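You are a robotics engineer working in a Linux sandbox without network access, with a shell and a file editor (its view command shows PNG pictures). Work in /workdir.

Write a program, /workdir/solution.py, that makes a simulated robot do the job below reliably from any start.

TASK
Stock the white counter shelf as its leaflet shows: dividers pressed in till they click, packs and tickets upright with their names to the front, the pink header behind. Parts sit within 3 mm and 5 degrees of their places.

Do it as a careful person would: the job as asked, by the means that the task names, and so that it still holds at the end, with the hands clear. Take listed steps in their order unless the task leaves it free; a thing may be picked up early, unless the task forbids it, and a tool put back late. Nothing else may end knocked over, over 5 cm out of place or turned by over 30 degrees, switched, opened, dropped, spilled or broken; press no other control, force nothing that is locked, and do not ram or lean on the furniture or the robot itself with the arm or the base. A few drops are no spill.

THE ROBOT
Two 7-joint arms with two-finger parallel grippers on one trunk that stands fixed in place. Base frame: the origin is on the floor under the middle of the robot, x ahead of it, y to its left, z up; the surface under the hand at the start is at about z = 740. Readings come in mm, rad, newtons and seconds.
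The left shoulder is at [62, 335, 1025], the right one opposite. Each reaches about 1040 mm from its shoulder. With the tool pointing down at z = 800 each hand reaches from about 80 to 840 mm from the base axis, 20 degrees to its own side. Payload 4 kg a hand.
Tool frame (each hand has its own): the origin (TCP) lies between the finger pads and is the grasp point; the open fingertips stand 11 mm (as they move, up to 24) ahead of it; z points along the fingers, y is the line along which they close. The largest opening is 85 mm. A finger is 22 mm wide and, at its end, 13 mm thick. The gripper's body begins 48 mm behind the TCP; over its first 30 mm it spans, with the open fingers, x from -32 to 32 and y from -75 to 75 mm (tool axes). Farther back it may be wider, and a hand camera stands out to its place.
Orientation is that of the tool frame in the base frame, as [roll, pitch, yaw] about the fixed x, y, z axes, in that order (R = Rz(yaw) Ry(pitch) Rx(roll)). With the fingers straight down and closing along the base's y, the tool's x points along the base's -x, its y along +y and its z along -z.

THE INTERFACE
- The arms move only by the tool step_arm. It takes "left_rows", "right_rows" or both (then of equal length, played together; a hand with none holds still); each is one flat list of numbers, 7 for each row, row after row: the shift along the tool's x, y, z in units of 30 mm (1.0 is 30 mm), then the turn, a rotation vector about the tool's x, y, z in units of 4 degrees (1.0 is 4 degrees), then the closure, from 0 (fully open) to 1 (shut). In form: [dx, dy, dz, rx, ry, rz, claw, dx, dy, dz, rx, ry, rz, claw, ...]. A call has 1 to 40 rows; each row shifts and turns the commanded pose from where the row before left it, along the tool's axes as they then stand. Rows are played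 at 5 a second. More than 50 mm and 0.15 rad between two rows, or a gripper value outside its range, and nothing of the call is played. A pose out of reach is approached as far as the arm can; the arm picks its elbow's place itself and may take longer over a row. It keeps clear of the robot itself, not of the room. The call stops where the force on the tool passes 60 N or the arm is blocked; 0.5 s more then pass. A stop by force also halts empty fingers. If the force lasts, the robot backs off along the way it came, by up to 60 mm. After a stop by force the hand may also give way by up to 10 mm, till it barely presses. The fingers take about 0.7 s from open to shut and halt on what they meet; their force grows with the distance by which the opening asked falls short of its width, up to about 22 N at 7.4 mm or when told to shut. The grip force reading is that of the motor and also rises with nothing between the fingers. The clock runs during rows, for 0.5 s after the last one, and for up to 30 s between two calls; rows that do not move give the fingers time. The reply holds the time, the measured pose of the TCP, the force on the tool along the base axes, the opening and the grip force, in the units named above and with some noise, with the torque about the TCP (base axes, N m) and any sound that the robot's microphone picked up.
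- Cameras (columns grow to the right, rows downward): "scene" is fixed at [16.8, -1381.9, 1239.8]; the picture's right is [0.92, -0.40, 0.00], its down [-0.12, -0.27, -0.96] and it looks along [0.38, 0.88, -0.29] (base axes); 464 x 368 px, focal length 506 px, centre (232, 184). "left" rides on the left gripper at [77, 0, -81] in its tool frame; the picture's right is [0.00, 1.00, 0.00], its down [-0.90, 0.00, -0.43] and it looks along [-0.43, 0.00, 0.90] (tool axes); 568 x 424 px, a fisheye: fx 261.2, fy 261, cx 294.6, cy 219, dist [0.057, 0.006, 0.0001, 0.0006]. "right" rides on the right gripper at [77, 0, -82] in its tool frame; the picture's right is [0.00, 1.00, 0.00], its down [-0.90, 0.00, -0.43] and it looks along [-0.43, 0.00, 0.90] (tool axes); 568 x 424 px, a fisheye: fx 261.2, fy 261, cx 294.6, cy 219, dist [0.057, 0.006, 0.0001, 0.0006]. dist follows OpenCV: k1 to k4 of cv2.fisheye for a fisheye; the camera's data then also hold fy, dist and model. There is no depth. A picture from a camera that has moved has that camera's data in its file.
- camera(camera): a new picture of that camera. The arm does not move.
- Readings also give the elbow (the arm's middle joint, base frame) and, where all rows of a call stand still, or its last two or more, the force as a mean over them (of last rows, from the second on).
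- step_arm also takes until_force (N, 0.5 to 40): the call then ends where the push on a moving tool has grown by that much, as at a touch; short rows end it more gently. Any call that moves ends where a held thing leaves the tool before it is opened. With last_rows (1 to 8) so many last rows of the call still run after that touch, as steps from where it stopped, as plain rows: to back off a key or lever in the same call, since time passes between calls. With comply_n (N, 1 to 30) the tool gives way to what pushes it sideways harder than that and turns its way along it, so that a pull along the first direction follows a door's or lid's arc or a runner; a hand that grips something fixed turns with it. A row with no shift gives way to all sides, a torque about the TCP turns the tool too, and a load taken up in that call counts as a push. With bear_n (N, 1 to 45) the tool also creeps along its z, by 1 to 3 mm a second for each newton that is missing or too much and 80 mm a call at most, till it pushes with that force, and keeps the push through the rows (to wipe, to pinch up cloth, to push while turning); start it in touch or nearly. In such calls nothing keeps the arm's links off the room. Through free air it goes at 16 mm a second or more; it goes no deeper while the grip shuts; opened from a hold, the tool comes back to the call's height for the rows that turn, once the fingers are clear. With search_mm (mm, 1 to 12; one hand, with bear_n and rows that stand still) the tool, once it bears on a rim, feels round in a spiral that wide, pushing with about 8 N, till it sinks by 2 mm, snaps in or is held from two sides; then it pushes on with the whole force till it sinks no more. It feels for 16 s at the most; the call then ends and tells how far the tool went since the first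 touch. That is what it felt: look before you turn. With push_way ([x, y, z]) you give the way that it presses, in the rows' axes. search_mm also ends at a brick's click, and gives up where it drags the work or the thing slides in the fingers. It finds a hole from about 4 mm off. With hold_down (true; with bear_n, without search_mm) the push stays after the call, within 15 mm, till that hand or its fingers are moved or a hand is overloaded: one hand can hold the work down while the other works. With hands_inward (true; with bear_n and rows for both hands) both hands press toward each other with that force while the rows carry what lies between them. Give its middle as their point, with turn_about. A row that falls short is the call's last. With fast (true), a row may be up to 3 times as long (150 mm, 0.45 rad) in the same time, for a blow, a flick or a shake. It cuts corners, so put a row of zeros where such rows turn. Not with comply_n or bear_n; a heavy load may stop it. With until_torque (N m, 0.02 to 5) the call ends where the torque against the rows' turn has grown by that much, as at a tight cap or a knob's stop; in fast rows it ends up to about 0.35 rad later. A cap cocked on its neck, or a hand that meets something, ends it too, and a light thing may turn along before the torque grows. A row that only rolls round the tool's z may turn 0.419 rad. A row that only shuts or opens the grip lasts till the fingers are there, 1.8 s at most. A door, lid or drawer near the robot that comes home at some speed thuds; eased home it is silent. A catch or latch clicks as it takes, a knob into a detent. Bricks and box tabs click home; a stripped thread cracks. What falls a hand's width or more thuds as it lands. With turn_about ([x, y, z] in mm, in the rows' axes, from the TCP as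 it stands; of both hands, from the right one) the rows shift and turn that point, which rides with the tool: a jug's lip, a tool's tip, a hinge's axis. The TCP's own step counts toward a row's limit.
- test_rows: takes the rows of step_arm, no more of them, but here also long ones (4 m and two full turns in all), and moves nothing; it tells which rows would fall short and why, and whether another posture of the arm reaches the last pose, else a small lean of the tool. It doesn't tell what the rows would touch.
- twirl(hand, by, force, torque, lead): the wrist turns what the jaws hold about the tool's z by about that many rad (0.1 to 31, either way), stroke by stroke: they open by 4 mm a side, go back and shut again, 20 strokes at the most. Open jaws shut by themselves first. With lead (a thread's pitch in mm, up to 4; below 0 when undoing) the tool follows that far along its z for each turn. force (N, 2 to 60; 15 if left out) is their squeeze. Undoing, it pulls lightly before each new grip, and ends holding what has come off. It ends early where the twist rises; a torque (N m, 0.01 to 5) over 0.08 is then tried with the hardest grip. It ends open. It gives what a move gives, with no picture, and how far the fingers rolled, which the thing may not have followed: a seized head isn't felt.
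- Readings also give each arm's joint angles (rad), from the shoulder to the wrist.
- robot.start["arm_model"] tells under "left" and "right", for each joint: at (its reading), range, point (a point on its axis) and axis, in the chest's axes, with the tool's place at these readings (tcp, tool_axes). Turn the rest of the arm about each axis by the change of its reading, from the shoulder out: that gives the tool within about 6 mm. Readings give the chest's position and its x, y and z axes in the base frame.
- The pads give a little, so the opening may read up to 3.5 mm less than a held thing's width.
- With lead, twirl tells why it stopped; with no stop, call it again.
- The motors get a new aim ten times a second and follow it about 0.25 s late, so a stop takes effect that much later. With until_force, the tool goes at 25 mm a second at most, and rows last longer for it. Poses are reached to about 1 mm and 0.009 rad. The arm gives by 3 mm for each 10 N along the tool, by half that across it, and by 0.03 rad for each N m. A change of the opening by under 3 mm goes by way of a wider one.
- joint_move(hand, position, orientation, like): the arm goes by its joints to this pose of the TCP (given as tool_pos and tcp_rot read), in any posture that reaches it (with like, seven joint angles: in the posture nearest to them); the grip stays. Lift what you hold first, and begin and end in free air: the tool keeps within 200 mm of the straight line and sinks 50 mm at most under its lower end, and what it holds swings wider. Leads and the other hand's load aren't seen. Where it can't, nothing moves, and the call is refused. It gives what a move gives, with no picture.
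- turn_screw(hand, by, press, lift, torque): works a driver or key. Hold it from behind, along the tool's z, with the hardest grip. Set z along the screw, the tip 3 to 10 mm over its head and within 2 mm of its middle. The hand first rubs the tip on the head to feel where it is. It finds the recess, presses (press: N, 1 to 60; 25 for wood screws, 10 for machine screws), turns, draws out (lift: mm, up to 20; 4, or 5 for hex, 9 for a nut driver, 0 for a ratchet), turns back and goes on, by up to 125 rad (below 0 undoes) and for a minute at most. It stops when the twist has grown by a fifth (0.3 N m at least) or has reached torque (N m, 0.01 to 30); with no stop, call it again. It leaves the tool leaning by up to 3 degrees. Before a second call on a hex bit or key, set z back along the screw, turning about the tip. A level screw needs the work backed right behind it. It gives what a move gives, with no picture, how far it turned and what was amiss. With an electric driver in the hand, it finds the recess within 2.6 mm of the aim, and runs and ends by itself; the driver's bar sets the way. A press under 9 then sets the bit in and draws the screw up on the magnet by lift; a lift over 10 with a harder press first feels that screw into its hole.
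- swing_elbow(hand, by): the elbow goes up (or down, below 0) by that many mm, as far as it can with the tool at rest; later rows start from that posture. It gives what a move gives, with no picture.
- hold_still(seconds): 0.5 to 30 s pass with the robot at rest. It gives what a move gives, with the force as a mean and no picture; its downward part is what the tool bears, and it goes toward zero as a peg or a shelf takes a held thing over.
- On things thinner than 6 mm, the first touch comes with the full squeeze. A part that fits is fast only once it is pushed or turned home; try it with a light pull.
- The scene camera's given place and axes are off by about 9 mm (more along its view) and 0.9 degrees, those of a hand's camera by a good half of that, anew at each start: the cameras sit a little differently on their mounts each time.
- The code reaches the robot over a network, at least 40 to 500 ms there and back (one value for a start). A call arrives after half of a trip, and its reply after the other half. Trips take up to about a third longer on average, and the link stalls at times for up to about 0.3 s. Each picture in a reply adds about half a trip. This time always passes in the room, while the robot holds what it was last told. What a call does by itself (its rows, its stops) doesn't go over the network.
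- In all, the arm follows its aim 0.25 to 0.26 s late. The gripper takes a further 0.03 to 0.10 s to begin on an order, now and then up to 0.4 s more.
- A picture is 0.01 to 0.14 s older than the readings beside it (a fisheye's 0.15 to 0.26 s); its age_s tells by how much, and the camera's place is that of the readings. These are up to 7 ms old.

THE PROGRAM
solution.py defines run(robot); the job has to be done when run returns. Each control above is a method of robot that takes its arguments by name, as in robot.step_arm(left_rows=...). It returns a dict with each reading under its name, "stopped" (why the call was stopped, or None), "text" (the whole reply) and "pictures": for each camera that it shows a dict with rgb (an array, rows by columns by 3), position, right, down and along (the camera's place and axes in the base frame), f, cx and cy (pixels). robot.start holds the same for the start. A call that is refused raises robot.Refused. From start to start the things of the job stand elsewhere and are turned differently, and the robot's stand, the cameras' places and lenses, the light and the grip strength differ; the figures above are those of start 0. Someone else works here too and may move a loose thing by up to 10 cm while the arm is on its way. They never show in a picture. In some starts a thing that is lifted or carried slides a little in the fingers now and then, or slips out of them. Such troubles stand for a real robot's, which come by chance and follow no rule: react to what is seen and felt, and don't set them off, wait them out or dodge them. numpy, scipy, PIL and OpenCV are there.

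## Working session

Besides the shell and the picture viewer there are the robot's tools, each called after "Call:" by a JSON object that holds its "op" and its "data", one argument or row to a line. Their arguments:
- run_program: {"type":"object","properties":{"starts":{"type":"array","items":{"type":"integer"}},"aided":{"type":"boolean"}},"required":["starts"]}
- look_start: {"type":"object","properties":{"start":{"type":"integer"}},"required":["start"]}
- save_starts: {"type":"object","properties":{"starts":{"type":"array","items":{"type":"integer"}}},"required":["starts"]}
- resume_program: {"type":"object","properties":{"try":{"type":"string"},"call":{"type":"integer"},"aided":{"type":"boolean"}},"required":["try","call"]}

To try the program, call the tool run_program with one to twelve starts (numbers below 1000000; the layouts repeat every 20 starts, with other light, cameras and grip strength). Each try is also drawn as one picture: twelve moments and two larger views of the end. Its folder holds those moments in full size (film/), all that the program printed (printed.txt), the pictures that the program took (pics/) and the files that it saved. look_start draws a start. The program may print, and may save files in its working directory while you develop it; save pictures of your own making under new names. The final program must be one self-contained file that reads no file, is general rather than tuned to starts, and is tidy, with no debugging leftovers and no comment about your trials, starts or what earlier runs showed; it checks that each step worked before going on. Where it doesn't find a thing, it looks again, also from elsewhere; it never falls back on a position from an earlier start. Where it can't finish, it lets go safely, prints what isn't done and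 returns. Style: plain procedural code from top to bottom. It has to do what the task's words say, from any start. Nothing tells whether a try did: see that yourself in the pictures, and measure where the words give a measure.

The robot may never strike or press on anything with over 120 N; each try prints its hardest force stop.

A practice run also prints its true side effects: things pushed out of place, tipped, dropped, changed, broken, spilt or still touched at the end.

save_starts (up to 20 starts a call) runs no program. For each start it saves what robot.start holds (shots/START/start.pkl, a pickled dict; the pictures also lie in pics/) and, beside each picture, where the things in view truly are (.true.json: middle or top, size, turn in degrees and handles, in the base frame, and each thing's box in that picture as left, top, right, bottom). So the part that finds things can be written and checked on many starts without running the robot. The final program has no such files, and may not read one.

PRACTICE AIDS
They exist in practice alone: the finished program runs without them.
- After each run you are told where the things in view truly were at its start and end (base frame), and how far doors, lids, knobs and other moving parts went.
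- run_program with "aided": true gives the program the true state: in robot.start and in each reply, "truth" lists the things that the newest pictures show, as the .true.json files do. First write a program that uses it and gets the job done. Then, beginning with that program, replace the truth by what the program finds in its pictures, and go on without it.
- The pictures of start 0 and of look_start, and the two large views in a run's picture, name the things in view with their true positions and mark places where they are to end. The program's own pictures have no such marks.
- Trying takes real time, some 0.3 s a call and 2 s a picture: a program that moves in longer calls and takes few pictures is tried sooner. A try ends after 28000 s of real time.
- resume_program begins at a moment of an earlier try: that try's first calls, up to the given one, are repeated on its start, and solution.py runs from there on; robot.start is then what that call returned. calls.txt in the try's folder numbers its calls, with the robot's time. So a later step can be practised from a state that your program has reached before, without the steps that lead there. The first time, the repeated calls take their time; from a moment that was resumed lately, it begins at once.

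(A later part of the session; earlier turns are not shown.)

```bash
cd /workdir && cat dev/p5_job.py | sed -n 520,730p
```

```text
        raise Mishap(f'the {name(part)} met something')
    set_down(part, short)


def stands_near(part):
    """Whether a pack can be set right without a new grip; a longer push also straightens it."""
    off = inv(nearest_seat(part)) @ part['pose']
    straight = tilt(off) < 5 and abs(heading(off)) < (4 if off[1, 3] < -3 else 2.8)
    return part['kind'] == 'pack' and (abs(off[:3, 3]) < [8, 13, 2]).all() and straight


def set_right(part):
    """A pack that stands short of its seat is pushed, low on its front; any other near it is drawn there by its top."""
    seat = seats(part)[0]
    du, dv = (inv(seat) @ part['pose'])[:2, 3]
    before = seat @ shift(y=dv - 7) @ PUSHING
    if abs(du) < 1.3 + abs(dv) / 6 and dv < 1 and room_for(26, [before], all_but(part)) > -1:
        push_home(part, before)
    else:
        way = seat[:3, :2] @ [-du, -1.2 * dv]
        drag(part, way + 0.6 * unit(way))
    part['pose'] = seat


def push_home(part, before):
    hand, seat = 'right', seats(part)[0]
    make_way_for(hand)
    set_opening(hand, 26)
    travel(hand, shift(z=25) @ before)
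    stuck = feel(hand, before, 5, 5)
    for short in (1.2, 0.3):
        if not stuck and (inv(seat) @ tool(hand) @ inv(PUSHING))[1, 3] < -0.9:
            stuck = feel(hand, seat @ shift(y=-short) @ PUSHING, 6, 1.5)
    note('pushed', name(part), stuck, (inv(seat) @ tool(hand) @ inv(PUSHING))[:3, 3], truth_error(part, seat))
    move(hand, shift(z=max(0, (tool(hand) - before)[2, 3])) @ before, shift(z=70) @ before, speed=15)
    if stuck:
        raise Mishap(f'the fingers met something at the {name(part)}')


def follow_shelf(views):
    """The shelf stands loose; if it has been nudged, what is in it has gone along. A small shift takes a good fit to tell."""
    pose, quality = max((fit_shelf(views, shelf['pose'], parts, doubt=doubt) for doubt in (2, 30)), key=lambda fit: fit[1])
    note('shelf check', (inv(shelf['pose']) @ pose)[:2, 3], heading(inv(shelf['pose']) @ pose), quality)
    if quality > (0.55 if apart(pose, shelf['pose'])[0] > 3.5 else 0.72):
        for part in parts:
            if is_in_shelf(part):
                part['pose'] = pose @ inv(shelf['pose']) @ part['pose']
        shelf['pose'] = pose


def measure_at_seat(part, views):
    """Gives the pose of a part that has been put in, and how sure it is.

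    A pack may be shifted on its lane's floor; its stripe shows that it is the right way round. A card may lean in
    its slot, stand behind it or have one end on its rim."""
    kind, seat = part['kind'], nearest_seat(part)
    foot = seat @ shift(z=-SIZE[kind][2] / 2)
    if kind == 'pack':
        guesses = [seat @ shift(du, dv) for du, dv in ((0, 0), (0, -4), (0, 4), (0, -8), (4, 0), (-4, 0))]
        pose, quality = best_fit(part, views, guesses, [3, 3, 0, 0, 0, 0.05], about=foot)
        quality *= stripe_scores(part, views, pose[None])[0] > 0.12
    else:
        guesses = [foot @ turn('x', lean) @ inv(foot) @ seat for lean in (0, -2, 2, -4, 4, -6, 6)] + [seat @ shift(y=6)]
        guesses += [seat @ shift(z=RIM[kind] / 2) @ turn('y', side * np.degrees(RIM[kind] / SIZE[kind][0])) for side in (-1, 1)]
        pose, quality = best_fit(part, views, guesses, [1, 0.7, 0, 0.05, 0, 0.01], within=2, about=foot)
        quality = print_match(part, pose, views, unseen=quality * (kind == 'header'))
    note('measure', name(part), (inv(seat) @ pose)[:3, 3], np.degrees(rotvec(inv(seat) @ pose)), quality, 'TRUE', truth_error(part, seat))
    return pose, quality


def inspect(part):
    """Measures how the shelf stands and how the part sits in it; for a divider its click tells more."""
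    x, y, z = nearest_seat(part)[:3, 3]
    make_way_for('right')
    views = [view_from('right', x - 35, y + dy, z - TABLE + 85, -25) for dy in (-75, 45)]
    follow_shelf(views)
    part['looks'] += 1
    if part['kind'] != 'divider':
        part['pose'], quality = measure_at_seat(part, views)
        if quality < 0.42:
            raise Mishap(f'the {name(part)} is not seen in its place')
    part['done'] = in_place(part)


def advance(part):
    """Takes the next step that brings the part toward its seat."""
    if not part['hand']:
        step = inspect if in_place(part) else set_right if stands_near(part) else press_home if awaits_press(part) else take_hold
    elif part['goal'] is None:
        step = hand_over
    elif apart(part['goal'], seats(part)[0])[0] > 20:
        step = put_aside
    else:
        step = put_in_lane if part['kind'] == 'pack' else put_in_slot
    step(part)


def raise_hands():
    for hand in HANDS:
        if tool(hand)[2, 3] < TABLE + 140:
            with suppress(Mishap):
                move(hand, raised(hand, tool(hand), TABLE + 140 - tool(hand)[2, 3]), speed=15)


def recover(part):
    """After a mishap: a part that is still held is set down to be taken anew, any other is looked for."""
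    hand = part['hand']
    if hand:
        set_opening(hand, 0)
        part['pose'] = tool(hand) @ part['held']
        if not holds(hand, part['width']):
            note('DROPPED', name(part), part['pose'][:3, 3], opening(hand), truth_now(part))
            part['hand'] = None
    for each in HANDS:
        if each != part['hand'] and not asked_opening[each]:
            set_opening(each, opening(each) + 8)
    raise_hands()
    if not part['hand']:
        find_again(part)
    else:
        check_held(part)
        choose_free_goal(part)


def release(part):
    """Lowers a part that cannot be put in onto whatever is below it, and lets go."""
    hand, part['hand'] = part['hand'], None
    with suppress(Mishap, robot.Refused):
        feel(hand, shift(z=TABLE - tool(hand)[2, 3]) @ tool(hand), 4, 4)
    with suppress(Mishap, robot.Refused):
        set_opening(hand, opening(hand) + 9)
        raise_hands()


def put_in(part):
    """Tries to bring one part to its seat, whatever happens on the way."""
    shunned.clear()
    part.update(done=False, looks=0, pressed=False, begun=len(heard))
    for _ in range(ATTEMPTS):
        try:
            if part['mishaps']:
                recover(part)
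            for _ in range(20):
                advance(part)
                if part['done']:
                    part['mishaps'] = 0
                    return press_again(part)
        except (Mishap, robot.Refused) as mishap:
            print(f'Trying again: {mishap}.')
            note('MISHAP', mishap)
        part['mishaps'] += 1
    if part['hand']:
        release(part)
    press_again(part)


def stock(kind):
    """Puts in all parts of a kind: the rear places first, and of these the one whose part stands nearest.

    A part that gives trouble waits till the others are out of its way."""
    for _ in range(ROUNDS):
        waiting = [part for part in parts if part['kind'] == kind and not part['done']]
        while waiting:
            taken = [part['place'] for part in parts if is_in_shelf(part)]
            free = [part['place'] if is_in_shelf(part) else next(place for place in places_of(part) if place not in taken)
                    for part in waiting]
            distances = norm(apply(inv(shelf['pose']), [part['pose'][:3, 3] for part in waiting]) - [60, -160, 0], axis=1)
            k = min(range(len(waiting)), key=lambda k: (-free[k][1], distances[k]))
            waiting[k]['place'] = free[k]
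            put_in(waiting.pop(k))


def disturbed_parts():
    """Looks over the stocked shelf for parts that later work has moved."""
    set_opening('right', FULL_OPENING)
    views, disturbed = views_by_shelf('right', [(-90, y, 160, -20) for y in (-150, -50, 50, 150)]), []
    follow_shelf(views)
    for part in parts:
        if part['done'] and part['kind'] != 'divider':
            pose, quality = measure_at_seat(part, views)
            distance, angle = apart(pose, nearest_seat(part))
            if quality < 0.35 or distance > 2.4 or angle > 3.6:
                disturbed.append(part)
    return disturbed


def check_all():
    for _ in range(ROUNDS):
        disturbed = disturbed_parts()
        for part in disturbed:
            put_in(part)
        if not disturbed:
            return


def run(the_robot):
    global robot
    robot = the_robot
    reading.update(robot.start)
    try:
        survey()
        for kind in ('divider', 'pack', 'ticket', 'header'):
            stock(kind)
        check_all()
        travel('right', PARKED['right'])
    except (Mishap, robot.Refused) as mishap:
        print(f'Stopped: {mishap}.')
    undone = [name(part) for part in parts if not part['done']] + ['a divider that came loose'] * loose_dividers()
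    print('Not done: ' + (', '.join(undone) or 'the whole job') if undone or not parts else 'The shelf is stocked.')
```

```bash
cd /workdir && cat dev/p0_head.py dev/p1_base.py
```

```text
"""Stocks the counter shelf: dividers, packs, tickets and header, in that order.

The hand cameras first find the shelf and the parts. The right hand puts each part in by feel, and the
result is checked by click or by picture. The left hand fetches what the right one cannot reach or
take. A part that has been moved or has fallen is looked for and taken anew.

Lengths are in mm; poses are 4 x 4 matrices, in the base frame unless said otherwise.
"""
from contextlib import suppress
from functools import lru_cache, partial
from itertools import combinations, product

import numpy as np
import cv2
from scipy.ndimage import gaussian_filter, gaussian_gradient_magnitude
from scipy.spatial.transform import Rotation

inv = np.linalg.inv
norm = np.linalg.norm

FULL_OPENING = 85.0
HANDS = ('right', 'left')
SHOULDER = {'right': np.array([62, -335, 1025]), 'left': np.array([62, 335, 1025])}
WRIST_RANGE = 158.0
USUAL_JOINTS = [0.0, 0.3, -0.3, 1.65, 0.1, 1.25, 2.4]

robot = None
reading = {}
asked_opening = {}
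mount = {}
wood_tone = {}
heard = []
wound_up = set()


class Mishap(Exception):
    """A step did not work out; the part has to be looked at anew."""


def shift(x=0.0, y=0.0, z=0.0):
    T = np.eye(4)
    T[:3, 3] = x, y, z
    return T


def turn(axis, degrees):
    T = np.eye(4)
    T[:3, :3] = Rotation.from_euler(axis, degrees, degrees=True).as_matrix()
    return T


def twist(v):
    """The pose given by a shift (mm) and a rotation vector (rad)."""
    T = shift(*v[:3])
    T[:3, :3] = cv2.Rodrigues(np.array(v[3:6], float))[0]
    return T


def rotvec(T):
    return Rotation.from_matrix(T[:3, :3]).as_rotvec()


def apply(T, points):
    return np.asarray(points, float) @ T[:3, :3].T + T[:3, 3]


def apply_each(poses, points):
    return points @ poses[:, :3, :3].transpose(0, 2, 1) + poses[:, None, :3, 3]


def unit(v):
    return v / (norm(v, axis=-1, keepdims=True) + 1e-9)


def heading(T):
    """The turn about the vertical, in degrees, judged by the pose's y axis."""
    return np.degrees(np.arctan2(-T[..., 0, 1], T[..., 1, 1]))


def tilt(T):
    """How far the pose's z axis stands from upright, in degrees."""
    return np.degrees(np.arccos(np.clip(T[2, 2], -1, 1)))


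def upward_axis(T):
    """That axis of the pose, or its opposite, which points upward the most, in the pose's own frame."""
    k = abs(T[2, :3]).argmax()
    return np.eye(3)[k] * np.sign(T[2, k])


def has_fallen(T):
    return upward_axis(T)[2] == 0


def on_its_head(T):
    return upward_axis(T)[2] < 0


def on_its_end(T):
    return upward_axis(T)[0] != 0


def levelled(T):
    """The pose turned on the spot till its upward axis is vertical."""
    up = T[:3, :3] @ upward_axis(T)
    tip = twist(np.r_[0, 0, 0, unit(np.cross(up, [0, 0, 1])) * np.arccos(min(up[2], 1))])
    return shift(*T[:3, 3]) @ tip @ shift(*-T[:3, 3]) @ T


def apart(A, B):
    """Distance (mm) and angle (degrees) between two poses."""
    return norm(A[:3, 3] - B[:3, 3]), np.degrees(norm(rotvec(inv(A) @ B)))


DOWN, HALF_TURN = turn('y', 180), turn('z', 180)


def pointing_down(x, y, z, yaw):
    return shift(x, y, z) @ turn('z', yaw) @ DOWN


def straightened(T):
    return pointing_down(*T[:3, 3], heading(T))


def tool(hand):
    T = shift(*reading[hand + '_tool_pos'])
    T[:3, :3] = Rotation.from_euler('xyz', reading[hand + '_tcp_rot']).as_matrix()
    return T


def opening(hand):
    return reading[hand + '_gripper_width']


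def bearing(hand, T):
    return np.degrees(np.arctan2(T[..., 1, 3] - SHOULDER[hand][1], T[..., 0, 3] - SHOULDER[hand][0]))


def wrist_turn(hand, T):
    """How far the wrist stands from the middle of its range, where the camera faces away from the shoulder."""
    return (heading(T) - bearing(hand, T)) % 360 - 180


def wrist(T):
    return T[..., :3, 3] - 309.5 * T[..., :3, 2]


def extension(hand, T):
    return norm(wrist(T) - SHOULDER[hand], axis=-1)


def raised(hand, T, by):
    """The pose lifted, and drawn toward the shoulder as far as the arm needs for that."""
    arm = wrist(T) + [0, 0, by] - SHOULDER[hand]
    return shift(*unit(arm[:2]) * min(0, np.sqrt(722 ** 2 - arm[2] ** 2) - norm(arm[:2])), by) @ T


def in_reach(hand, T):
    off_the_trunk = wrist(T)[..., 0] > 200
    return (abs(extension(hand, T) - 489) < 233) & (abs(wrist_turn(hand, T)) < WRIST_RANGE) & off_the_trunk


def reaches(hand, *poses):
    return in_reach(hand, np.array(poses)).all()


def stretch(hand, A, B, speed):
    """Poses, one a row, that lead straight from A to B and start and end gently."""
    yaw_a, yaw_b = (bearing(hand, T) + wrist_turn(hand, T) for T in (A, B))
    lean_a, lean_b = turn('z', -yaw_a) @ A, turn('z', -yaw_b) @ B
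    lean = rotvec(inv(lean_a) @ lean_b)
    length = max(norm(B[:3, 3] - A[:3, 3]), 320 * (np.radians(abs(yaw_b - yaw_a)) + norm(lean)))
    sizes = np.ones(1)
    while sizes.sum() < length:
        k = np.arange(len(sizes) + 1)
        sizes = np.minimum(speed, np.minimum(6 * 2.0 ** k, 1.5 * 2.0 ** k[::-1]))
    poses = []
    for s in np.cumsum(sizes) / sizes.sum():
        T = turn('z', yaw_a + s * (yaw_b - yaw_a)) @ lean_a @ twist(np.r_[0, 0, 0, s * lean])
        T[:3, 3] = A[:3, 3] + s * (B[:3, 3] - A[:3, 3])
        poses.append(T)
    return poses


def way_through(hand, goals, speed):
    poses = [tool(hand)]
    for goal in goals:
        poses += stretch(hand, poses[-1], goal, speed)
    return poses[1:]


def rows_through(hand, poses):
    """The rows, as one flat list, that take the tool from where it is through these poses."""
    rows = []
    for A, B in zip([tool(hand)] + poses, poses):
        step = inv(A) @ B
        rows += [*(step[:3, 3] / 30), *(np.degrees(rotvec(step)) / 4), 1 - asked_opening[hand] / FULL_OPENING]
    return [float(value) for value in rows]


def take(reply):
    reading.update(reply)
    heard.append(str(reply.get('heard', '')))
    if 'left the tool' in (reply['stopped'] or ''):
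        raise Mishap('the part slipped out of the fingers')
    return not reply['stopped']


def play(hand, poses, **options):
    """Takes the tool through these poses and tells whether nothing stopped it."""
    for i in range(0, len(poses), 39):
        piece = poses[i:i + 39]
        if not take(robot.step_arm(**{hand + '_rows': rows_through(hand, piece + piece[-1:])}, **options)):
            return False
        if np.any(np.greater(apart(tool(hand), piece[-1]), (13, 6))):
            wound_up.add(hand)
            raise Mishap(f'the {hand} hand fell short')
    return True


def move(hand, *goals, speed=42.0):
    if not play(hand, way_through(hand, goals, speed)):
        raise Mishap(f'the {hand} hand was stopped')


def take_posture(hand, T):
    """Takes the empty hand to a pose in free air, with the arm in the posture that its reach is reckoned for."""
    for rise, fraction in product((0, 80), (0, 0.5, 1)):
        by_way_of = shift(z=rise) @ T @ turn('z', fraction * wrist_turn(hand, T))
        with suppress(robot.Refused):
            take(robot.joint_move(hand=hand, position=by_way_of[:3, 3].tolist(), like=USUAL_JOINTS,
                                  orientation=Rotation.from_matrix(by_way_of[:3, :3]).as_euler('xyz').tolist()))
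            break
    move(hand, T)
    wound_up.discard(hand)


def can_move(hand, *goals):
    poses = way_through(hand, goals, 42)
    return 'every row is in reach' in robot.test_rows(**{hand + '_rows': rows_through(hand, poses[::-3][:40][::-1])})['text']


def settle(hand, goal, within=0.8):
    """Takes out what is left of the error after a move, unless something is in the way."""
    for _ in range(4):
        distance, angle = apart(tool(hand), goal)
        resistance = unit((tool(hand) - goal)[:3, 3]) @ reading[hand + '_ft_force']
        if (distance > within or angle > within / 2) and resistance < 2.5:
            move(hand, goal, speed=6)


def feel(hand, goal, force, speed):
    """Goes toward the goal and tells whether the tool met something; a touch counts when it repeats or clicks."""
    for _ in range(8):
        before = tool(hand)
        if play(hand, way_through(hand, [goal], speed), until_force=force):
            return False
        if apart(before, tool(hand))[0] < 1.2 or 'snap' in heard[-1]:
            break
    return True


def set_opening(hand, width):
    asked_opening[hand] = float(np.clip(width, 0, FULL_OPENING))
    with suppress(Mishap):
        play(hand, [tool(hand)])
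```

```bash
cd /workdir && cat dev/p3_room.py; sed -n 1,110p dev/p2_see.py
```

```text
# The room as far as it is known. Each thing has a kind, a colour and a pose. A part also gets a place,
# and while it is carried, the hand and its pose in that hand's tool frame.

shelf = {'kind': 'shelf', 'colour': 'white'}
fixtures = [{'kind': 'table', 'colour': 'wood', 'pose': shift(z=TABLE)}]
parts = []
shunned = []
work_area = np.zeros((2, 3))
PARKED = {'right': pointing_down(400, -490, 1020, -65), 'left': pointing_down(410, 480, 1020, 65)}
MAP_ORIGIN, MAP_CELL, MAP_SIZE = np.array([0, -900]), 3.0, (350, 600)
# How high a carried part goes over the table and over other things, and the TCP for the knuckles to clear the packs.
CARRY_HEIGHT, CARRY_GAP, TCP_HEIGHT = 40.0, 18.0, 84.0


def name(part):
    return part['kind'] if part['kind'] == 'divider' else f"{part['colour']} {part['kind']}"


def places_of(part):
    """The places that the leaflet shows for such a part, in the shelf's frame, in the order of filling."""
    u = LANES.get(part['colour'])
    return {'divider': [(96, 0, 37), (0, 0, 37), (-96, 0, 37)], 'pack': [(u, 29, 55.75), (u, -29, 55.75)],
            'ticket': [(u, -75, 29)], 'header': [(0, 68, 106)]}[part['kind']]


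def in_bounds(points):
    """The nearest points on that stretch of the table which belongs to this job."""
    return np.clip(points, *work_area + [[-95, -145, 0], [200, 110, 0]])


def all_but(part=None):
    return [thing for thing in fixtures + parts if thing is not part and not thing.get('lost')]


def box_corners(kind, pose):
    return apply(pose, np.concatenate([corners(b) for b in BOXES[kind]]))


def bottom(kind, pose):
    return box_corners(kind, pose)[:, 2].min()


@lru_cache
def gripper_points(width):
    camera, wrist = box(38, 100, -28, 28, -125, -68), box(-46, 46, -46, 46, -330, -150)
    return np.concatenate([lattice(b, 6 if b[1, 2] > -50 else 16) for b in gripper_boxes(width) + [camera, wrist]])


def clearance(points, things):
    """How near the points come to any of the things, of which none counts as thinner than 9 mm; below zero inside one."""
    nearest = 60.0
    for thing in things:
        local = apply(inv(thing['pose']), points)
        low, high = local.min(0), local.max(0)
        for b in BOXES[thing['kind']]:
            b = grown(b, (9 - b[1] + b[0]).clip(0) / 2)
            if np.maximum(b[0] - high, low - b[1]).max() < nearest:
                beyond = np.maximum(b[0] - local, local - b[1])
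                nearest = min(nearest, (norm(beyond.clip(0), axis=1) + beyond.max(1).clip(max=0)).min())
    return nearest


def room_for(width, poses, things):
    return min(clearance(apply(T, gripper_points(round(width))), things) for T in poses)


def travel(hand, goal):
    """Takes the empty hand to the goal, above everything and, where the leaflet is in the way, in front of it."""
    if hand in wound_up:
        unwind(hand)
    here, width = tool(hand), asked_opening[hand]
    if max(apart(here, goal)) < 15:
        return move(hand, goal)
    tallest = max([TABLE + 92] + [box_corners(part['kind'], part['pose'])[:, 2].max() for part in parts])
    ends = [raised(hand, T, max(0, tallest + 15 - apply(T, gripper_points(round(width)))[:, 2].min())) for T in (here, goal)]
    for back in (0, 60, 120):
        stops = [ends[0]] + [shift(-back) @ T for T in ends if back] + [ends[1]]
        if room_for(width, way_through(hand, stops, 45)[2::2] + ends, [f for f in fixtures if f['kind'] == 'leaflet']) > 5:
            break
    else:
        stops = ends
    move(hand, *stops, goal)


def unwind(hand):
    """An arm that has fallen short or passed a part over may have turned its wrist or elbow the other way round."""
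    wound_up.remove(hand)
    with suppress(Mishap):
        travel(hand, PARKED[hand])
    take_posture(hand, PARKED[hand])


def make_way_for(hand):
    """Parks the other hand."""
    other = HANDS[1 - HANDS.index(hand)]
    if apart(tool(other), PARKED[other])[0] > 20:
        travel(other, PARKED[other])


def map_cells(points):
    return np.clip(np.round((points[..., :2] - MAP_ORIGIN) / MAP_CELL).astype(np.int32), 0, np.subtract(MAP_SIZE, 1))


def skyline(things):
    """A map of how high the things stand above the table."""
    heights = np.zeros(MAP_SIZE, np.float32)
    blocks = [apply(thing['pose'], corners(b)) for thing in things for b in BOXES[thing['kind']]]
    for block in sorted(blocks, key=lambda block: block[:, 2].max()):
        cv2.fillConvexPoly(heights, cv2.convexHull(map_cells(block)[:, ::-1].copy()), block[:, 2].max() - TABLE)
    return heights


def beneath(heights, footprint, margin):
    """The map of the greatest height under a footprint, for each place of its origin."""
    cells = np.round(footprint[:, 1::-1] / MAP_CELL).astype(np.int32)
    pad = round(margin / MAP_CELL)
    half = abs(cells).max() + pad
    kernel = np.zeros((2 * half + 1,) * 2, np.uint8)
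    cv2.fillConvexPoly(kernel, cv2.convexHull(cells + half), 1)
    return cv2.dilate(heights, cv2.dilate(kernel, cv2.getStructuringElement(cv2.MORPH_ELLIPSE, (2 * pad + 1,) * 2)))


def route(part, goal):
    """Poses of the tool that bring the held part to the goal, round things rather than high over them.

    The way has two straight legs; the part is turned where they meet."""
    kind, hand, held = part['kind'], part['hand'], part['held']
    ends = tool(hand) @ held, goal
    load = np.r_[box_corners(kind, np.eye(4)), apply(inv(held), corners(centred(22, opening(hand) + 26, 0)))]
    heights = skyline(all_but(part))
    bends = np.r_[[T[:3, 3] for T in ends], lattice(work_area, 15)]
    cost, levels = 0, []
    for T in ends:
        line = T[:3, 3] + np.linspace(0, 1, 120)[:, None, None] * (bends - T[:3, 3])
        under = beneath(heights, load @ T[:3, :3].T, 4)[tuple(map_cells(line).T)].max(1)
        levels.append((under + CARRY_GAP).clip(max(CARRY_HEIGHT, TCP_HEIGHT - (T @ inv(held))[2, 3] + bottom(kind, T))))
        there = np.tile(T @ inv(held), (len(bends), 1, 1))
        there[:, :2, 3] += (bends - T[:3, 3])[:, :2]
        cost = cost + (norm((bends - T[:3, 3])[:, :2], axis=1) + 30) * levels[-1] + 1e6 * ~in_reach(hand, there)
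    swept = np.concatenate([apply(turn('z', angle), load @ T[:3, :3].T) for T in ends for angle in range(0, 360, 15)])
    if apart(*ends)[1] > 3:
        levels.append(np.maximum(beneath(heights, swept, 6)[tuple(map_cells(bends).T)] + CARRY_GAP, levels[1]))
    best = (cost + 150 * levels[-1]).argmin()
    first, second, turning = (levels[i][best] for i in (0, 1, -1))
    stops = [(0, ends[0][:3, 3], first), (0, bends[best], first), (0, bends[best], turning), (1, bends[best], turning),
             (1, bends[best], second), (1, goal[:3, 3], second)]
    poses = []
    for end, (x, y, _), level in stops:
        T = ends[end]
        pose = shift(x - T[0, 3], y - T[1, 3], TABLE + level - bottom(kind, T)) @ T @ inv(held)
        if not poses or max(apart(pose, poses[-1])) > 0.5:
            poses.append(pose)
    note('route', name(part), bends[best][:2], first, turning, second)
    return poses + [goal @ inv(held)]
# Shapes. A box is its lowest and its highest corner. The shelf's frame lies on the table under the
# middle of its lanes, a part's frame in its middle; x is the width, y points to the back, z up.

TABLE = 740.0
LANES = {'white': -144.0, 'yellow': -48.0, 'blue': 48.0, 'black': 144.0}
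CORNERS = np.array([[x, y, z] for x in (0, 1) for y in (0, 1) for z in (0, 1)])


def box(x0, x1, y0, y1, z0, z1):
    return np.array([[x0, y0, z0], [x1, y1, z1]], float)


def centred(*size):
    return np.outer([-0.5, 0.5], size)


def grown(b, by):
    return b + np.outer([-1, 1], np.ones(3) * by)


def corners(b):
    return b[0] + CORNERS * (b[1] - b[0])


def lattice(b, step):
    """Points that fill a box up to its faces."""
    axes = [np.linspace(low, high, int(np.ceil((high - low) / step)) + 1) for low, high in b.T]
    return np.stack(np.meshgrid(*axes), -1).reshape(-1, 3)


def frame_of(b, step):
    """Points along a box's twelve edges."""
    points = lattice(b, step)
    return points[(np.isclose(points, b[0]) | np.isclose(points, b[1])).sum(1) >= 2]


def pillow():
    """Points on a pack: a box with round edges and slightly bulging sides."""
    half, radius = np.array([37.3, 21.6, 35.7]), 9.5
    p = np.sin(lattice(centred(2, 2, 2), 0.17) * np.pi / 2)
    p = p[abs(p).max(1) > 0.999] * half
    core = np.clip(p, radius - half, half - radius)
    p = core + radius * unit(p - core)
    return p * (1 - (p / half) ** 2 @ [[0, 0.035, 0], [0.04, 0, 0], [0, 0.075, 0]])


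def blade():
    arc = np.radians(np.arange(0, 91, 18))
    side = np.r_[[[59, -18]], np.c_[48 + 11 * np.cos(arc), 15 + 11 * np.sin(arc)]]
    return np.array([[x, sign * y, z] for x in (-1.5, 1.5) for sign in (-1, 1) for y, z in side])


SHELF_WALLS = [box(-196, 196, -80.5, 73.5, 0, 10), box(-196, 196, -66.5, -62.5, 0, 28),
               box(-196, -192, -66.5, 62.5, 0, 60), box(192, 196, -66.5, 62.5, 0, 60),
               box(-196, 196, 62.5, 73.5, 0, 75), box(-93.7, 93.7, 62.5, 73.5, 0, 91)]
SHELF_WALLS += [box(u - 31.4, u + 31.4, -79.9, -70.1, 0, 22) for u in LANES.values()]
SHELF_SLOTS = [box(-91.2, 91.2, 64.8, 71.2, 75, 91)]
SHELF_SLOTS += [box(u - 28.8, u + 28.8, -77.3, -72.7, 11, 22) for u in LANES.values()]
SHELF_BOXES = SHELF_WALLS + [box(-192, 192, -62.5, 62.5, 0, 20)]

SIZE = {'divider': (12, 123, 52), 'pack': (84, 44, 71.5), 'ticket': (56, 3, 36), 'header': (180, 4, 62)}
PIECES = {'divider': [blade(), corners(box(-6, 6, -61.5, 61.5, -26, -18))],
          'pack': [pillow()],
          'ticket': [corners(centred(*SIZE['ticket']))],
          'header': [corners(centred(*SIZE['header']))],
          'shelf': [corners(b) for b in SHELF_BOXES]}
BOXES = {kind: [np.array([p.min(0), p.max(0)]) for p in pieces] for kind, pieces in PIECES.items()}
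BOXES.update({'pack': [centred(*SIZE['pack'])], 'table': [box(-2000, 2000, -2000, 2000, -50, 0)],
              'leaflet': [box(-210, 210, -3, 6, z, z + 39) for z in range(0, 310, 39)],
              'ticket rack': [box(-31.5, 31.5, -5, 5, -26, -6), box(-52, 52, -18, 18, -26, -18)],
              'header rack': [box(-93, 93, -5.5, 5.5, -39, -15), box(-106, 106, -18, 18, -39, -31)]})
CORE = {'divider': (5, 120, 52), 'pack': (72, 41, 68), 'ticket': (56, 3, 36), 'header': (180, 4, 62),
        'shelf': (392, 150, 56)}
STRIPE = np.array([[-34, -15.6, 34.7], [34, -15.6, 34.7], [34, -9.8, 35.7], [-34, -9.8, 35.7]])
CHANCE = np.random.default_rng(0)
SEEDS = 9000


def fingertip(width):
    """How far the fingertips stand ahead of the TCP at this opening."""
    return 24.3 - 57 * (1 - np.sqrt(1 - ((width / 2 - 6) / 57) ** 2))


def gripper_boxes(width):
    """Boxes in the tool frame that hold the fingers, their links and the gripper's body."""
    w, tip = width / 2, fingertip(width)
    side = [box(-11, 11, w, w + 13, tip - 20, tip), box(-11, 11, w, w + 16, tip - 40, tip - 20),
            box(-14, 14, w, w + 32, tip - 58, tip - 40), box(-20, 20, 0.6 * w, w + 10, tip - 75, tip - 45),
            box(-20, 20, 12, 72, -100, tip - 66)]
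    return side + [b[::-1] * [0, -1, 0] + b * [1, 0, 1] for b in side] + [box(-38, 38, -45, 45, -150, -72)]


# Pictures. Colours are told apart by log(R/G), log(G/B) and log brightness, all taken against the
# table's wood; each shade has a middle and a spread.

SHADES = [('wood', (0, 0, 0), (0.06, 0.08, 0.45)), ('wood', (0.12, 0.12, -0.8), (0.06, 0.1, 0.45)),
          ('white', (-0.22, -0.35, 0.55), (0.08, 0.08, 0.35)), ('white', (-0.2, -0.32, -0.02), (0.08, 0.08, 0.22)),
          ('black', (-0.2, -0.32, -0.88), (0.1, 0.1, 0.32)), ('black', (-0.07, -0.12, -1.25), (0.08, 0.11, 0.33)),
          ('blue', (-0.66, -0.63, 0.15), (0.14, 0.09, 0.5)), ('yellow', (-0.1, 0.38, 0.2), (0.05, 0.14, 0.5)),
          ('pink', (0.55, -0.62, 0.1), (0.22, 0.13, 0.5)), ('teal', (-0.7, -0.28, -0.1), (0.2, 0.07, 0.5)),
          ('orange', (0.2, 0.03, 0.25), (0.06, 0.1, 0.35)), ('ochre', (0.04, 0.39, 0.05), (0.04, 0.12, 0.4))]
GREYS = ['white', 'black']
STRIPES = {'white': 'orange', 'yellow': 'ochre', 'blue': 'white', 'black': 'teal'}


def tones(picture):
    r, g, b = np.log(cv2.GaussianBlur(picture['rgb'].astype(np.float32), (0, 0), 0.6) + 6).transpose(2, 0, 1)
    return np.dstack([r - g, g - b, (r + g + b) / 3])
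```

```bash
cd /workdir && cat dev/p4_find.py; cat tools/ed.py
```

```text
# Finding things.

READY = {'left': pointing_down(450, 250, 1020, 20), 'right': pointing_down(450, -230, 1020, -20)}
ON_THE_LEVEL, ANY_WAY = [10, 10, 0, 0, 0, 0.2], [10, 10, 10, 0.2, 0.2, 0.2]
IN_RACKS, RACK_FLOOR, RACK_PITCH = ('ticket', 'header'), 8.0, 75.0

# Places to look from, as x and y from the shelf, height above the table and heading.
SHELF_VIEWS = {'left': [(0, 130, 150, 10), (0, 150, 160, 90), (-50, 170, 170, 180)],
               'right': [(0, -110, 150, -20), (0, 90, 150, 0), (-20, 100, 150, -90), (-50, 0, 170, -180), (0, -130, 160, -90)]}
# Parts of the table: the hand that looks, the area from the shelf, what may stand there, and the views.
AREAS = [('left', box(-200, 230, 180, 520, 0, 0), 'pack',
          [(0, 420, 200, 90), (90, 330, 200, 30), (-60, 350, 200, 30), (-40, 250, 200, 270)]),
         ('right', box(-200, 230, -500, -180, 0, 0), 'pack',
          [(-40, -260, 200, -270), (0, -450, 200, -90), (110, -350, 200, -30), (-60, -330, 200, -30)]),
         ('right', box(-290, -100, -460, -200, RACK_FLOOR, RACK_FLOOR), 'header',
          [(-230, -320, 170, -30), (-190, -290, 170, -140), (-190, -340, 170, -180)]),
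         ('right', box(-290, -100, -190, 120, 0, 0), 'divider',
          [(-180, 70, 150, -270), (-180, -150, 150, -90), (-180, -30, 150, -20)]),
         ('right', box(-290, -130, 20, 360, RACK_FLOOR, RACK_FLOOR), 'ticket',
          [(-220, 70, 120, 0), (-220, 170, 120, 0), (-220, 270, 120, 0)])]
STOCK = [('pack', colour) for colour in LANES] * 2 + [('header', 'pink')] + [('ticket', 'mixed')] * 4 + [('divider', 'black')] * 3


def view_from(hand, x, y, height, yaw):
    """A picture from this place, or from as near to it as the arm and the things around allow."""
    T = pointing_down(x, y, TABLE + height, yaw)
    for _ in range(40):
        excess = wrist_turn(hand, T) - np.clip(wrist_turn(hand, T), 4 - WRIST_RANGE, WRIST_RANGE - 4)
        T = T @ turn('z', excess)
        if not reaches(hand, T):
            T = shift(*unit(T[:2, 3] - SHOULDER[hand][:2]) * (12 if extension(hand, T) < 400 else -12)) @ T
        elif room_for(asked_opening[hand], [T], all_but()) < 15:
            T = shift(-8, 0, 12) @ T
        else:
            break
    with suppress(Mishap):
        travel(hand, T)
    return look(hand)


def views_by_shelf(hand, places, offset=(0, 0, 0)):
    make_way_for(hand)
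    x, y = shelf['pose'][:2, 3]
    return [view_from(hand, *np.add((x + dx, y + dy, height), offset), yaw) for dx, dy, height, yaw in places]


def standing(kind, headings=range(0, 180, 12)):
    """Upright poses over the origin."""
    return [turn('z', angle) @ shift(z=SIZE.get(kind, CORE[kind])[2] / 2) for angle in headings]


def lying(kind, leans=(90,)):
    """Poses over the origin in which a part has fallen over by so many degrees."""
    sides = [turn(axis, lean) for axis in {'divider': 'y', 'pack': 'xy'}.get(kind, 'x') for lean in leans]
    return [turn('z', angle) @ shift(z=-bottom(kind, side)) @ side for side in sides for angle in range(0, 180, 12)]


def find_leaflet(views):
    """The leaflet leans back behind the shelf. Its lower part hides the wood, and its sides show as edges."""
    spots = lattice(box(80, 180, -200, 200, 0, 0), 5) + shelf['pose'][:3, 3]
    poses = np.array([shift(*spot) for spot in spots]) @ turn('z', -90) @ turn('x', -30)
    wood = colour_maps(['wood'], views, [{**shelf, 'colour': 'wood'}])
    edges, scores = edge_maps(wood), 0
    bands = [(1, box(214, 238, 0, 0, 5, 125)), (0.5, box(0, 200, 0, 0, -15, -3)),
             (-1, box(180, 204, 0, 0, 5, 125)), (-0.5, box(0, 200, 0, 0, 3, 15)), (-3, box(4, 202, 0, 0, 4, 124))]
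    for side in ([1, 1, 1], [-1, 1, 1]):
        edge, shown = mean_colour(edges, poses, lattice(box(210, 210, 0, 0, 5, 280), 8) * side)
        scores += 2 * edge * np.minimum(1, shown)
        scores += sum(weight * mean_colour(wood, poses, lattice(band, 12) * side)[0] for weight, band in bands)
    note('leaflet', poses[scores.argmax()][:2, 3] - shelf['pose'][:2, 3], scores.max())
    return {'kind': 'leaflet', 'colour': 'mixed', 'pose': shift(-5) @ poses[scores.argmax()]}


def find_shelf(hand, seen):
    """Measures the shelf's pose, and with it how this hand's camera sits; gives the views that served for it."""
    spots = lattice(box(350, 750, -400, 150, TABLE, TABLE), 12)
    for attempt in range(3):
        guesses = [shelf.get('pose')]
        if attempt or 'pose' not in shelf:
            found = search('shelf', colour_maps(['white'], seen, []), spots, standing('shelf', range(-130, -49, 10)), count=6)
            guesses = [shift(z=TABLE - pose[2, 3]) @ pose for _, pose in found]
            shelf['pose'] = guesses[0]
            fixtures[1:] = shelf, find_leaflet(seen)
        views = views_by_shelf(hand, SHELF_VIEWS[hand], (-15 * attempt, 0, 20 * attempt))
        for pose in guesses:
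            for _ in range(2):
                pose, quality = fit_shelf(views, pose, calibrate=True)
            note('shelf', hand, pose[:2, 3], heading(pose), quality, mount[hand][:3, 3], 1000 * rotvec(mount[hand]))
            if quality > 0.74:
                shelf['pose'] = pose
                fixtures[1:] = shelf, find_leaflet(seen + views)
                return views
            mount[hand] = np.eye(4)
        seen = seen + views + [view_from(hand, 430, y, 300, heading(READY[hand])) for y in (-200, 0)]
    raise Mishap('the shelf was not found')


def rack_for(part, pose):
    in_rack = part['kind'] in IN_RACKS and tilt(pose) < 10 and abs(bottom(part['kind'], pose) - TABLE - RACK_FLOOR) < 1.5
    return [{'kind': part['kind'] + ' rack', 'colour': 'wood', 'pose': pose}] * int(in_rack)


def likely_side(part, views, pose):
    """Tells a part's sides apart by its print, by a pack's stripe and barcode, and by the way it stood and would topple.

    A pack hardly comes to rest on one of its sealed ends."""
    last = part.get('pose', shelf['pose'])
    toppled = unit((pose - last)[:3, 3] * [1, 1, 0]) + [0, 0, 1]
    score = 0.1 * pose[:3, 0] @ last[:3, 0] + 0.03 * pose[:3, 2] @ toppled
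    printed = print_match(part, pose, views, unseen=0.5 if part['kind'] == 'ticket' else 0.35) if 'face' in part else 0
    if part['kind'] == 'pack':
        score += max(printed, 0.35) + 0.8 * barcode_score(part, views, pose) - 0.7 * on_its_end(pose)
        return score * ('pose' in part) + stripe_scores(part, views, pose[None])[0]
    return 3 * (score + printed) * (part['kind'] in IN_RACKS)


def overlap(part, pose):
    """The share of the part that would lie inside other things in this pose; slots and grooves may hold some of it."""
    points = apply(pose, lattice(centred(*CORE[part['kind']]), 8))
    inside = {thing['kind']: False for thing in all_but(part)}
    for thing in all_but(part):
        inside[thing['kind']] |= hidden(points, points + 0.01, thing['pose'], BOXES[thing['kind']], -2)
    return sum(max(0, mask.mean() - 0.4 * (kind in ('shelf', part['kind'] + ' rack'))) for kind, mask in inside.items())


def fit_card(part, views, pose):
    """A standing card's outline and crease are easily taken for each other, so it is fitted from several starts."""
    others = all_but(part) + rack_for(part, pose)
    fits = [fit_part(part, views, pose @ shift(y=dv), [2, 2, 0, 0, 0, 0.03], others, within=2) for dv in (0, 1.5, -1.5, 3, -3)]
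    return max(fits, key=lambda fit: fit[1])


def best_match(part, views, spots, rests, loose=False):
    """Searches for a part by its colour and fits its outline; gives how well it matches, and its pose.

    A grey patch of the room can pass for a white or a black pack, but it has neither stripe nor barcode."""
    others, fits = all_but(part), []
    for other in others:
        if other['kind'] in SIZE:
            spots = spots[(norm(spots[:, :2] - other['pose'][:2, 3], axis=1) > 25) | (spots[:, 2] > other['pose'][2, 3] + 20)]
    found = search(part['kind'], colour_maps(colours_of(part), views, others), spots, rests, loose)
    for score, pose in [(score, pose) for score, pose in found[:2] if score > found[0][0] - 0.15]:
        any_side_up = part['kind'] != 'divider' and tilt(pose) > 45 or part['kind'] == 'pack' and 'pose' in part
        axes = np.eye(3) if any_side_up else [upward_axis(pose)]
        for guess in [pose] + [pose @ twist(np.r_[0, 0, 0, np.pi * axis]) for axis in axes]:
            fitted, quality = fit_part(part, views, guess, ANY_WAY if loose else ON_THE_LEVEL, others + rack_for(part, guess))
            if part['kind'] in IN_RACKS and not loose:
                fitted, quality = fit_card(part, views, fitted)
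            quality *= max(0, 1 - 2.5 * overlap(part, fitted)) * (clearance(fitted[None, :3, 3], others) > -2)
            fits.append((score + quality + likely_side(part, views, fitted), score, quality, fitted))
    _, score, quality, pose = max(fits, key=lambda fit: fit[0])
    note('match', name(part), loose, pose[:3, 3], heading(pose), tilt(pose), score, quality, np.array([fit[0] for fit in fits]))
    match = np.sqrt(max(0, score) * quality)
    if part['kind'] == 'pack' and part['colour'] in GREYS and abs(pose[2, 2]) > 0.985:
        marks = 0.6 * barcode_score(part, views, pose) if on_its_head(pose) else stripe_scores(part, views, pose[None])[0]
        match += 0.4 * (marks - 0.6)
    return match - 0.08 * on_its_end(pose) * (part['kind'] == 'pack'), pose


def next_in_rack(part, views):
    """The tickets stand in a row, so each further one is looked for beside those already found."""
    known = [other['pose'] for other in parts if other['kind'] == 'ticket']
    maps, matches = colour_maps(colours_of(part), views, all_but(part)), [(0, known[0])]
    for guess in [pose @ shift(side * RACK_PITCH) for pose in known for side in (-1, 1)]:
        if min(apart(guess, pose)[0] for pose in known) > RACK_PITCH / 2:
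            pose, quality = fit_card(part, views, guess)
            matches.append((0.2 + (contrast(maps, 'ticket', pose[None])[0] + quality) / 2, pose))
    note('row', np.array([match[0] for match in matches]))
    return max(matches, key=lambda match: match[0])


def find_standing(part, areas, margin):
    """Looks for a part where and how such parts stand at first; gives how well it matches, and its pose."""
    kind = part['kind']
    matches = [next_in_rack(part, areas[-1])] if kind == 'ticket' and any(other['kind'] == kind for other in parts) else []
    spread, step = (12, 6) if kind in IN_RACKS else (48, 12) if kind == 'divider' and not margin else (90, 12)
    rests = standing(kind, range(-90 - spread, -89 + spread, step))
    for (_, area, there, _), views in zip(AREAS, areas) if margin or not matches else []:
        if there == kind:
            spots = lattice(grown(area, [margin, margin, 0]) + shelf['pose'][:3, 3], 4 if kind == 'ticket' else 7)
            matches.append(best_match(part, views, spots, rests))
    return max(matches, key=lambda match: match[0])


def line_up(tickets):
    """The tickets stand evenly spaced in one rack, so the three that agree best tell where each is, with its slot."""
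    tickets.sort(key=lambda ticket: ticket['pose'][1, 3])
    rows = [np.polyfit(kept, [tickets[k]['pose'][:3, 3] for k in kept], 1, full=True) for kept in combinations(range(len(tickets)), 3)]
    step, first = min(rows, key=lambda row: row[1].sum())[0]
    for k, ticket in enumerate(tickets):
        pose = shift(*first + k * step) @ turn('z', np.degrees(np.arctan2(-step[1], -step[0])))
        note('line up', (inv(pose) @ ticket['pose'])[:2, 3], heading(inv(pose) @ ticket['pose']))
        if max(apart(pose, ticket['pose'])) < 5:
            ticket['pose'][:] = pose


def read_print(part, views):
    """Notes a part's front as the best of the views shows it; the other pack of its colour looks the same."""
    twins = [other for other in parts if part['kind'] == 'pack' and name(other) == name(part) and 'face' not in other]
    for view, each in product(showing(part, part['pose'], views)[:1], [part] + twins):
        each['face'] = face_tones(part['kind'], view, part['pose'][None])[0]


def read_prints(areas):
    """Notes what the printed faces look like, and gives the tickets their colours by comparing them."""
    printed = [part for part in parts if part['kind'] != 'divider']
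    for part in printed:
        read_print(part, [view for area, views in zip(AREAS, areas) if area[2] == part['kind'] for view in views])
    for part in printed:
        if 'face' not in part:
            read_print(part, look_around(*part['pose'][:2, 3], 130))
    if any('face' not in part for part in parts if part['kind'] in IN_RACKS):
        raise Mishap('a card cannot be read')
    tickets = [part for part in parts if part['kind'] == 'ticket']
    for colour, weights in (('yellow', [0, 1, 0]), ('blue', [-1, -1, 0]), ('white', [0, 0, 1]), ('black', [0, 0, -1])):
        tickets.sort(key=lambda ticket: ticket['face'].mean((0, 1)) @ weights)
        tickets.pop()['colour'] = colour


def survey():
    """Finds the shelf, the leaflet and all parts."""
    for hand, T in READY.items():
        asked_opening[hand], mount[hand] = FULL_OPENING, np.eye(4)
        take_posture(hand, T)
    overview = [look(hand) for hand in HANDS]
    from_left = find_shelf('left', overview)
    find_shelf('right', overview + from_left)
    mount['left'] = np.eye(4)
    for _ in range(2):
        fit_shelf(from_left, shelf['pose'], calibrate=True, doubt=0.5)
    note('left again', mount['left'][:3, 3], 1000 * rotvec(mount['left']))
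    areas, missing = [[] for _ in AREAS], list(STOCK)
    for attempt, offset in enumerate([(0, 0, 0), (-40, 50, 40), (40, -50, 20)]):
        for (hand, _, kind, places), views in zip(AREAS, areas):
            if kind in dict(missing):
                views += views_by_shelf(hand, places, offset)
        for kind, colour in list(missing):
            part = {'kind': kind, 'colour': colour, 'place': None, 'hand': None, 'done': False, 'mishaps': 0, 'blocked': []}
            match, part['pose'] = find_standing(part, areas, 40 * attempt)
            if match > 0.52 - 0.04 * attempt:
                missing.remove((kind, colour))
                parts.append(part)
                fixtures.extend(rack_for(part, part['pose']))
    if missing:
        raise Mishap('not found: ' + ', '.join(name({'kind': kind, 'colour': colour}) for kind, colour in missing))
    line_up([part for part in parts if part['kind'] == 'ticket'])
    read_prints(areas)
    middles = np.array([thing['pose'][:3, 3] for thing in parts + [shelf]])
    work_area[:] = box(middles[:, 0].min() + 20, shelf['pose'][0, 3] + 70, middles[:, 1].min(), middles[:, 1].max(), TABLE, TABLE)


def look_around(x, y, height):
    """Pictures of a spot from four sides."""
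    hand = 'right' if y < 0 or extension('right', pointing_down(x, y, TABLE + 140, 0)) < 700 else 'left'
    make_way_for(hand)
    set_opening(hand, FULL_OPENING)
    headings = bearing(hand, shift(x, y)) + np.array([45, 135, 225, 315])
    if wrist_turn(hand, tool(hand)) > 0:
        headings = headings[::-1]
    return [view_from(hand, *apply(shift(x, y) @ turn('z', yaw), [-30, 0, 0])[:2], height, yaw) for yaw in headings]


def by_the_pockets(part, views, middle):
    """Against the stocked shelf a ticket's colour tells little, so there it is looked for by its print."""
    anchor = shelf['pose'] @ shift(apply(inv(shelf['pose']), [*middle, 0])[0], -82, 25)
    maps, matches = colour_maps(colours_of(part), views, all_but(part)), [(0, anchor)]
    heights, foot = TABLE + skyline(all_but(part)), lattice(box(-28, 28, 0, 0, -18, -18), 4)
    for guess in search_print(part, views, anchor):
        shown = showing(part, guess, views)

        def scoring(poses):
            risen = abs(apply_each(poses, foot) - apply(guess, foot))[..., 2].mean(1)
            return print_scores(part, shown, poses) + 0.2 * contrast(maps, 'ticket', poses) - 0.02 * risen

        if shown and norm((guess[:3, 3] - in_bounds(guess[:3, 3]))[:2]) < 30:
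            _, pose = climb(scoring, guess, True, (3, 3, 2, 2, 1.5, 1, 1, 0.6, 0.4))
            afloat = max(0, (apply(pose, foot)[:, 2] - heights[tuple(map_cells(apply(pose, foot)).T)]).min())
            agreement = print_scores(part, shown, pose[None])[0] * (1 - 2.5 * overlap(part, pose)) - 0.01 * afloat
            matches.append((min(2 * agreement - 0.75, agreement - 0.04), pose))
            note('by print', pose[:3, 3], heading(pose), tilt(pose), len(shown), matches[-1][0])
    return max(matches, key=lambda match: match[0])


def in_the_shelf(part, views):
    """At its place in the shelf a card is best known by its print, and a white pack by its stripe and its edges."""
    guess = shelf['pose'] @ shift(*part['place'])
    if part['kind'] in IN_RACKS:
        return print_match(part, guess, views), guess
    spots = np.array([guess @ shift(*spot) for spot in lattice(box(-9, 9, -70, 10, 0, 0), 2)])
    poses = np.concatenate([spots @ turn('z', angle) for angle in range(-24, 25, 4)])
    pose, quality = fit_part(part, views, poses[stripe_scores(part, views, poses).argmax()], ON_THE_LEVEL, all_but(part), within=4)
    note('white on white', pose[:3, 3], heading(pose), quality)
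    return 0.9 * quality, pose


def find_near(part, views, middle, reach):
    """Looks for a part that may stand, lie or lean, on the table, in the shelf or on top of other things."""
    kind = part['kind']
    spots = np.unique(in_bounds(lattice(box(-reach, reach, -reach, reach, 0, 0), 7) + [*middle, TABLE]), axis=0)
    spots[:, 2] += np.minimum(skyline([shelf])[tuple(map_cells(spots).T)], 20)
    places = np.array([*apply(shelf['pose'], places_of(part)), *(f['pose'][:3, 3] for f in fixtures if f['kind'] == kind + ' rack')])
    level = best_match(part, views, np.r_[spots, places - standing(kind)[0][:3, 3]], standing(kind))
    if part['place'] and norm(places[0, :2] - middle) < 130 and (kind in IN_RACKS or part['colour'] == 'white'):
        level = max(level, in_the_shelf(part, views), key=lambda match: match[0])
    if kind == 'pack':
        level = max(level, best_match(part, views, spots, lying(kind)), key=lambda match: match[0])
    rise = np.outer(TABLE + skyline(all_but(part))[tuple(map_cells(spots).T)] - spots[:, 2], [0, 0, 1])
    raised = [(spots + fraction * rise)[(25 < rise[:, 2]) & (rise[:, 2] < 100)] for fraction in (0.5, 1)]
    rests = standing(kind) + lying(kind, (90,) if kind == 'pack' else (-60, -30, 30, 60, 90))
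    loose = best_match(part, views, np.concatenate([spots, *raised]), rests, loose=True)
    if kind == 'ticket':
        loose = max(loose, by_the_pockets(part, views, middle), key=lambda match: match[0])
    if level[0] > loose[0] - 0.05:
        return level
    return loose[0], levelled(loose[1]) if tilt(loose[1]) < 3 else loose[1]


def knocked_neighbours(part, views, middle):
    """The loose parts round a spot that are no longer seen where they stood."""
    near = [other for other in parts if other is not part and not other['done'] and norm(other['pose'][:2, 3] - middle) < 125]
    fits = [fit_part(other, views, other['pose'], ON_THE_LEVEL, all_but(other), within=3) for other in near]
    note('neighbours', [(name(o), round(q, 2), np.round(apart(T, o['pose']), 1).tolist()) for o, (T, q) in zip(near, fits)])
    return [other for other, (pose, quality) in zip(near, fits) if quality < 0.5 or max(apart(pose, other['pose'])) > 4]


def find_again(part):
    """Looks for a part that is not where it was, first near there and then farther off; it may have upset others."""
    middle = part['pose'][:2, 3]
    for height, reach in ((150, 130), (130, 50), (240, 280), (140, 50)):
        views = look_around(*middle, height)
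        part['lost'] = True
        upset = knocked_neighbours(part, views, middle) if reach == 130 else []
        for other in upset:
            other['lost'] = True
        match, pose = find_near(part, views, middle, reach)
        note('again', name(part), pose[:3, 3], heading(pose), tilt(pose), match, truth_error(part, pose))
        found = match > (0.6 if reach > 50 else 0.5) and norm(pose[:2, 3] - middle) < 75
        middle = in_bounds((pose if reach > 50 else part['pose'])[:3, 3])[:2]
        part.update(lost=False, pose=pose if found or match > 0.7 else part['pose'])
        for other in upset:
            match, pose = find_near(other, views, other['pose'][:2, 3], 100)
            note('upset', name(other), pose[:3, 3], heading(pose), tilt(pose), match, truth_error(other, pose))
            other.update(lost=False, pose=pose if match > 0.55 else other['pose'])
        if found:
            return
    raise Mishap(f'the {name(part)} was not found')
def sub(f,a,b,n=1):
    s=open(f).read(); assert s.count(a)>=1,(f,a); assert n==0 or s.count(a)==n,(f,a,s.count(a)); open(f,'w').write(s.replace(a,b))
def between(f,a,b,new):
    """replace from the start of a up to the start of b"""
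    s=open(f).read(); i=s.index(a); j=s.index(b,i+1) if b else len(s); open(f,'w').write(s[:i]+new+s[j:])
p1,p2,p3,p4,p5=['/workdir/dev/'+n+'.py' for n in('p1_base','p2_see','p3_room','p4_find','p5_job')]
```

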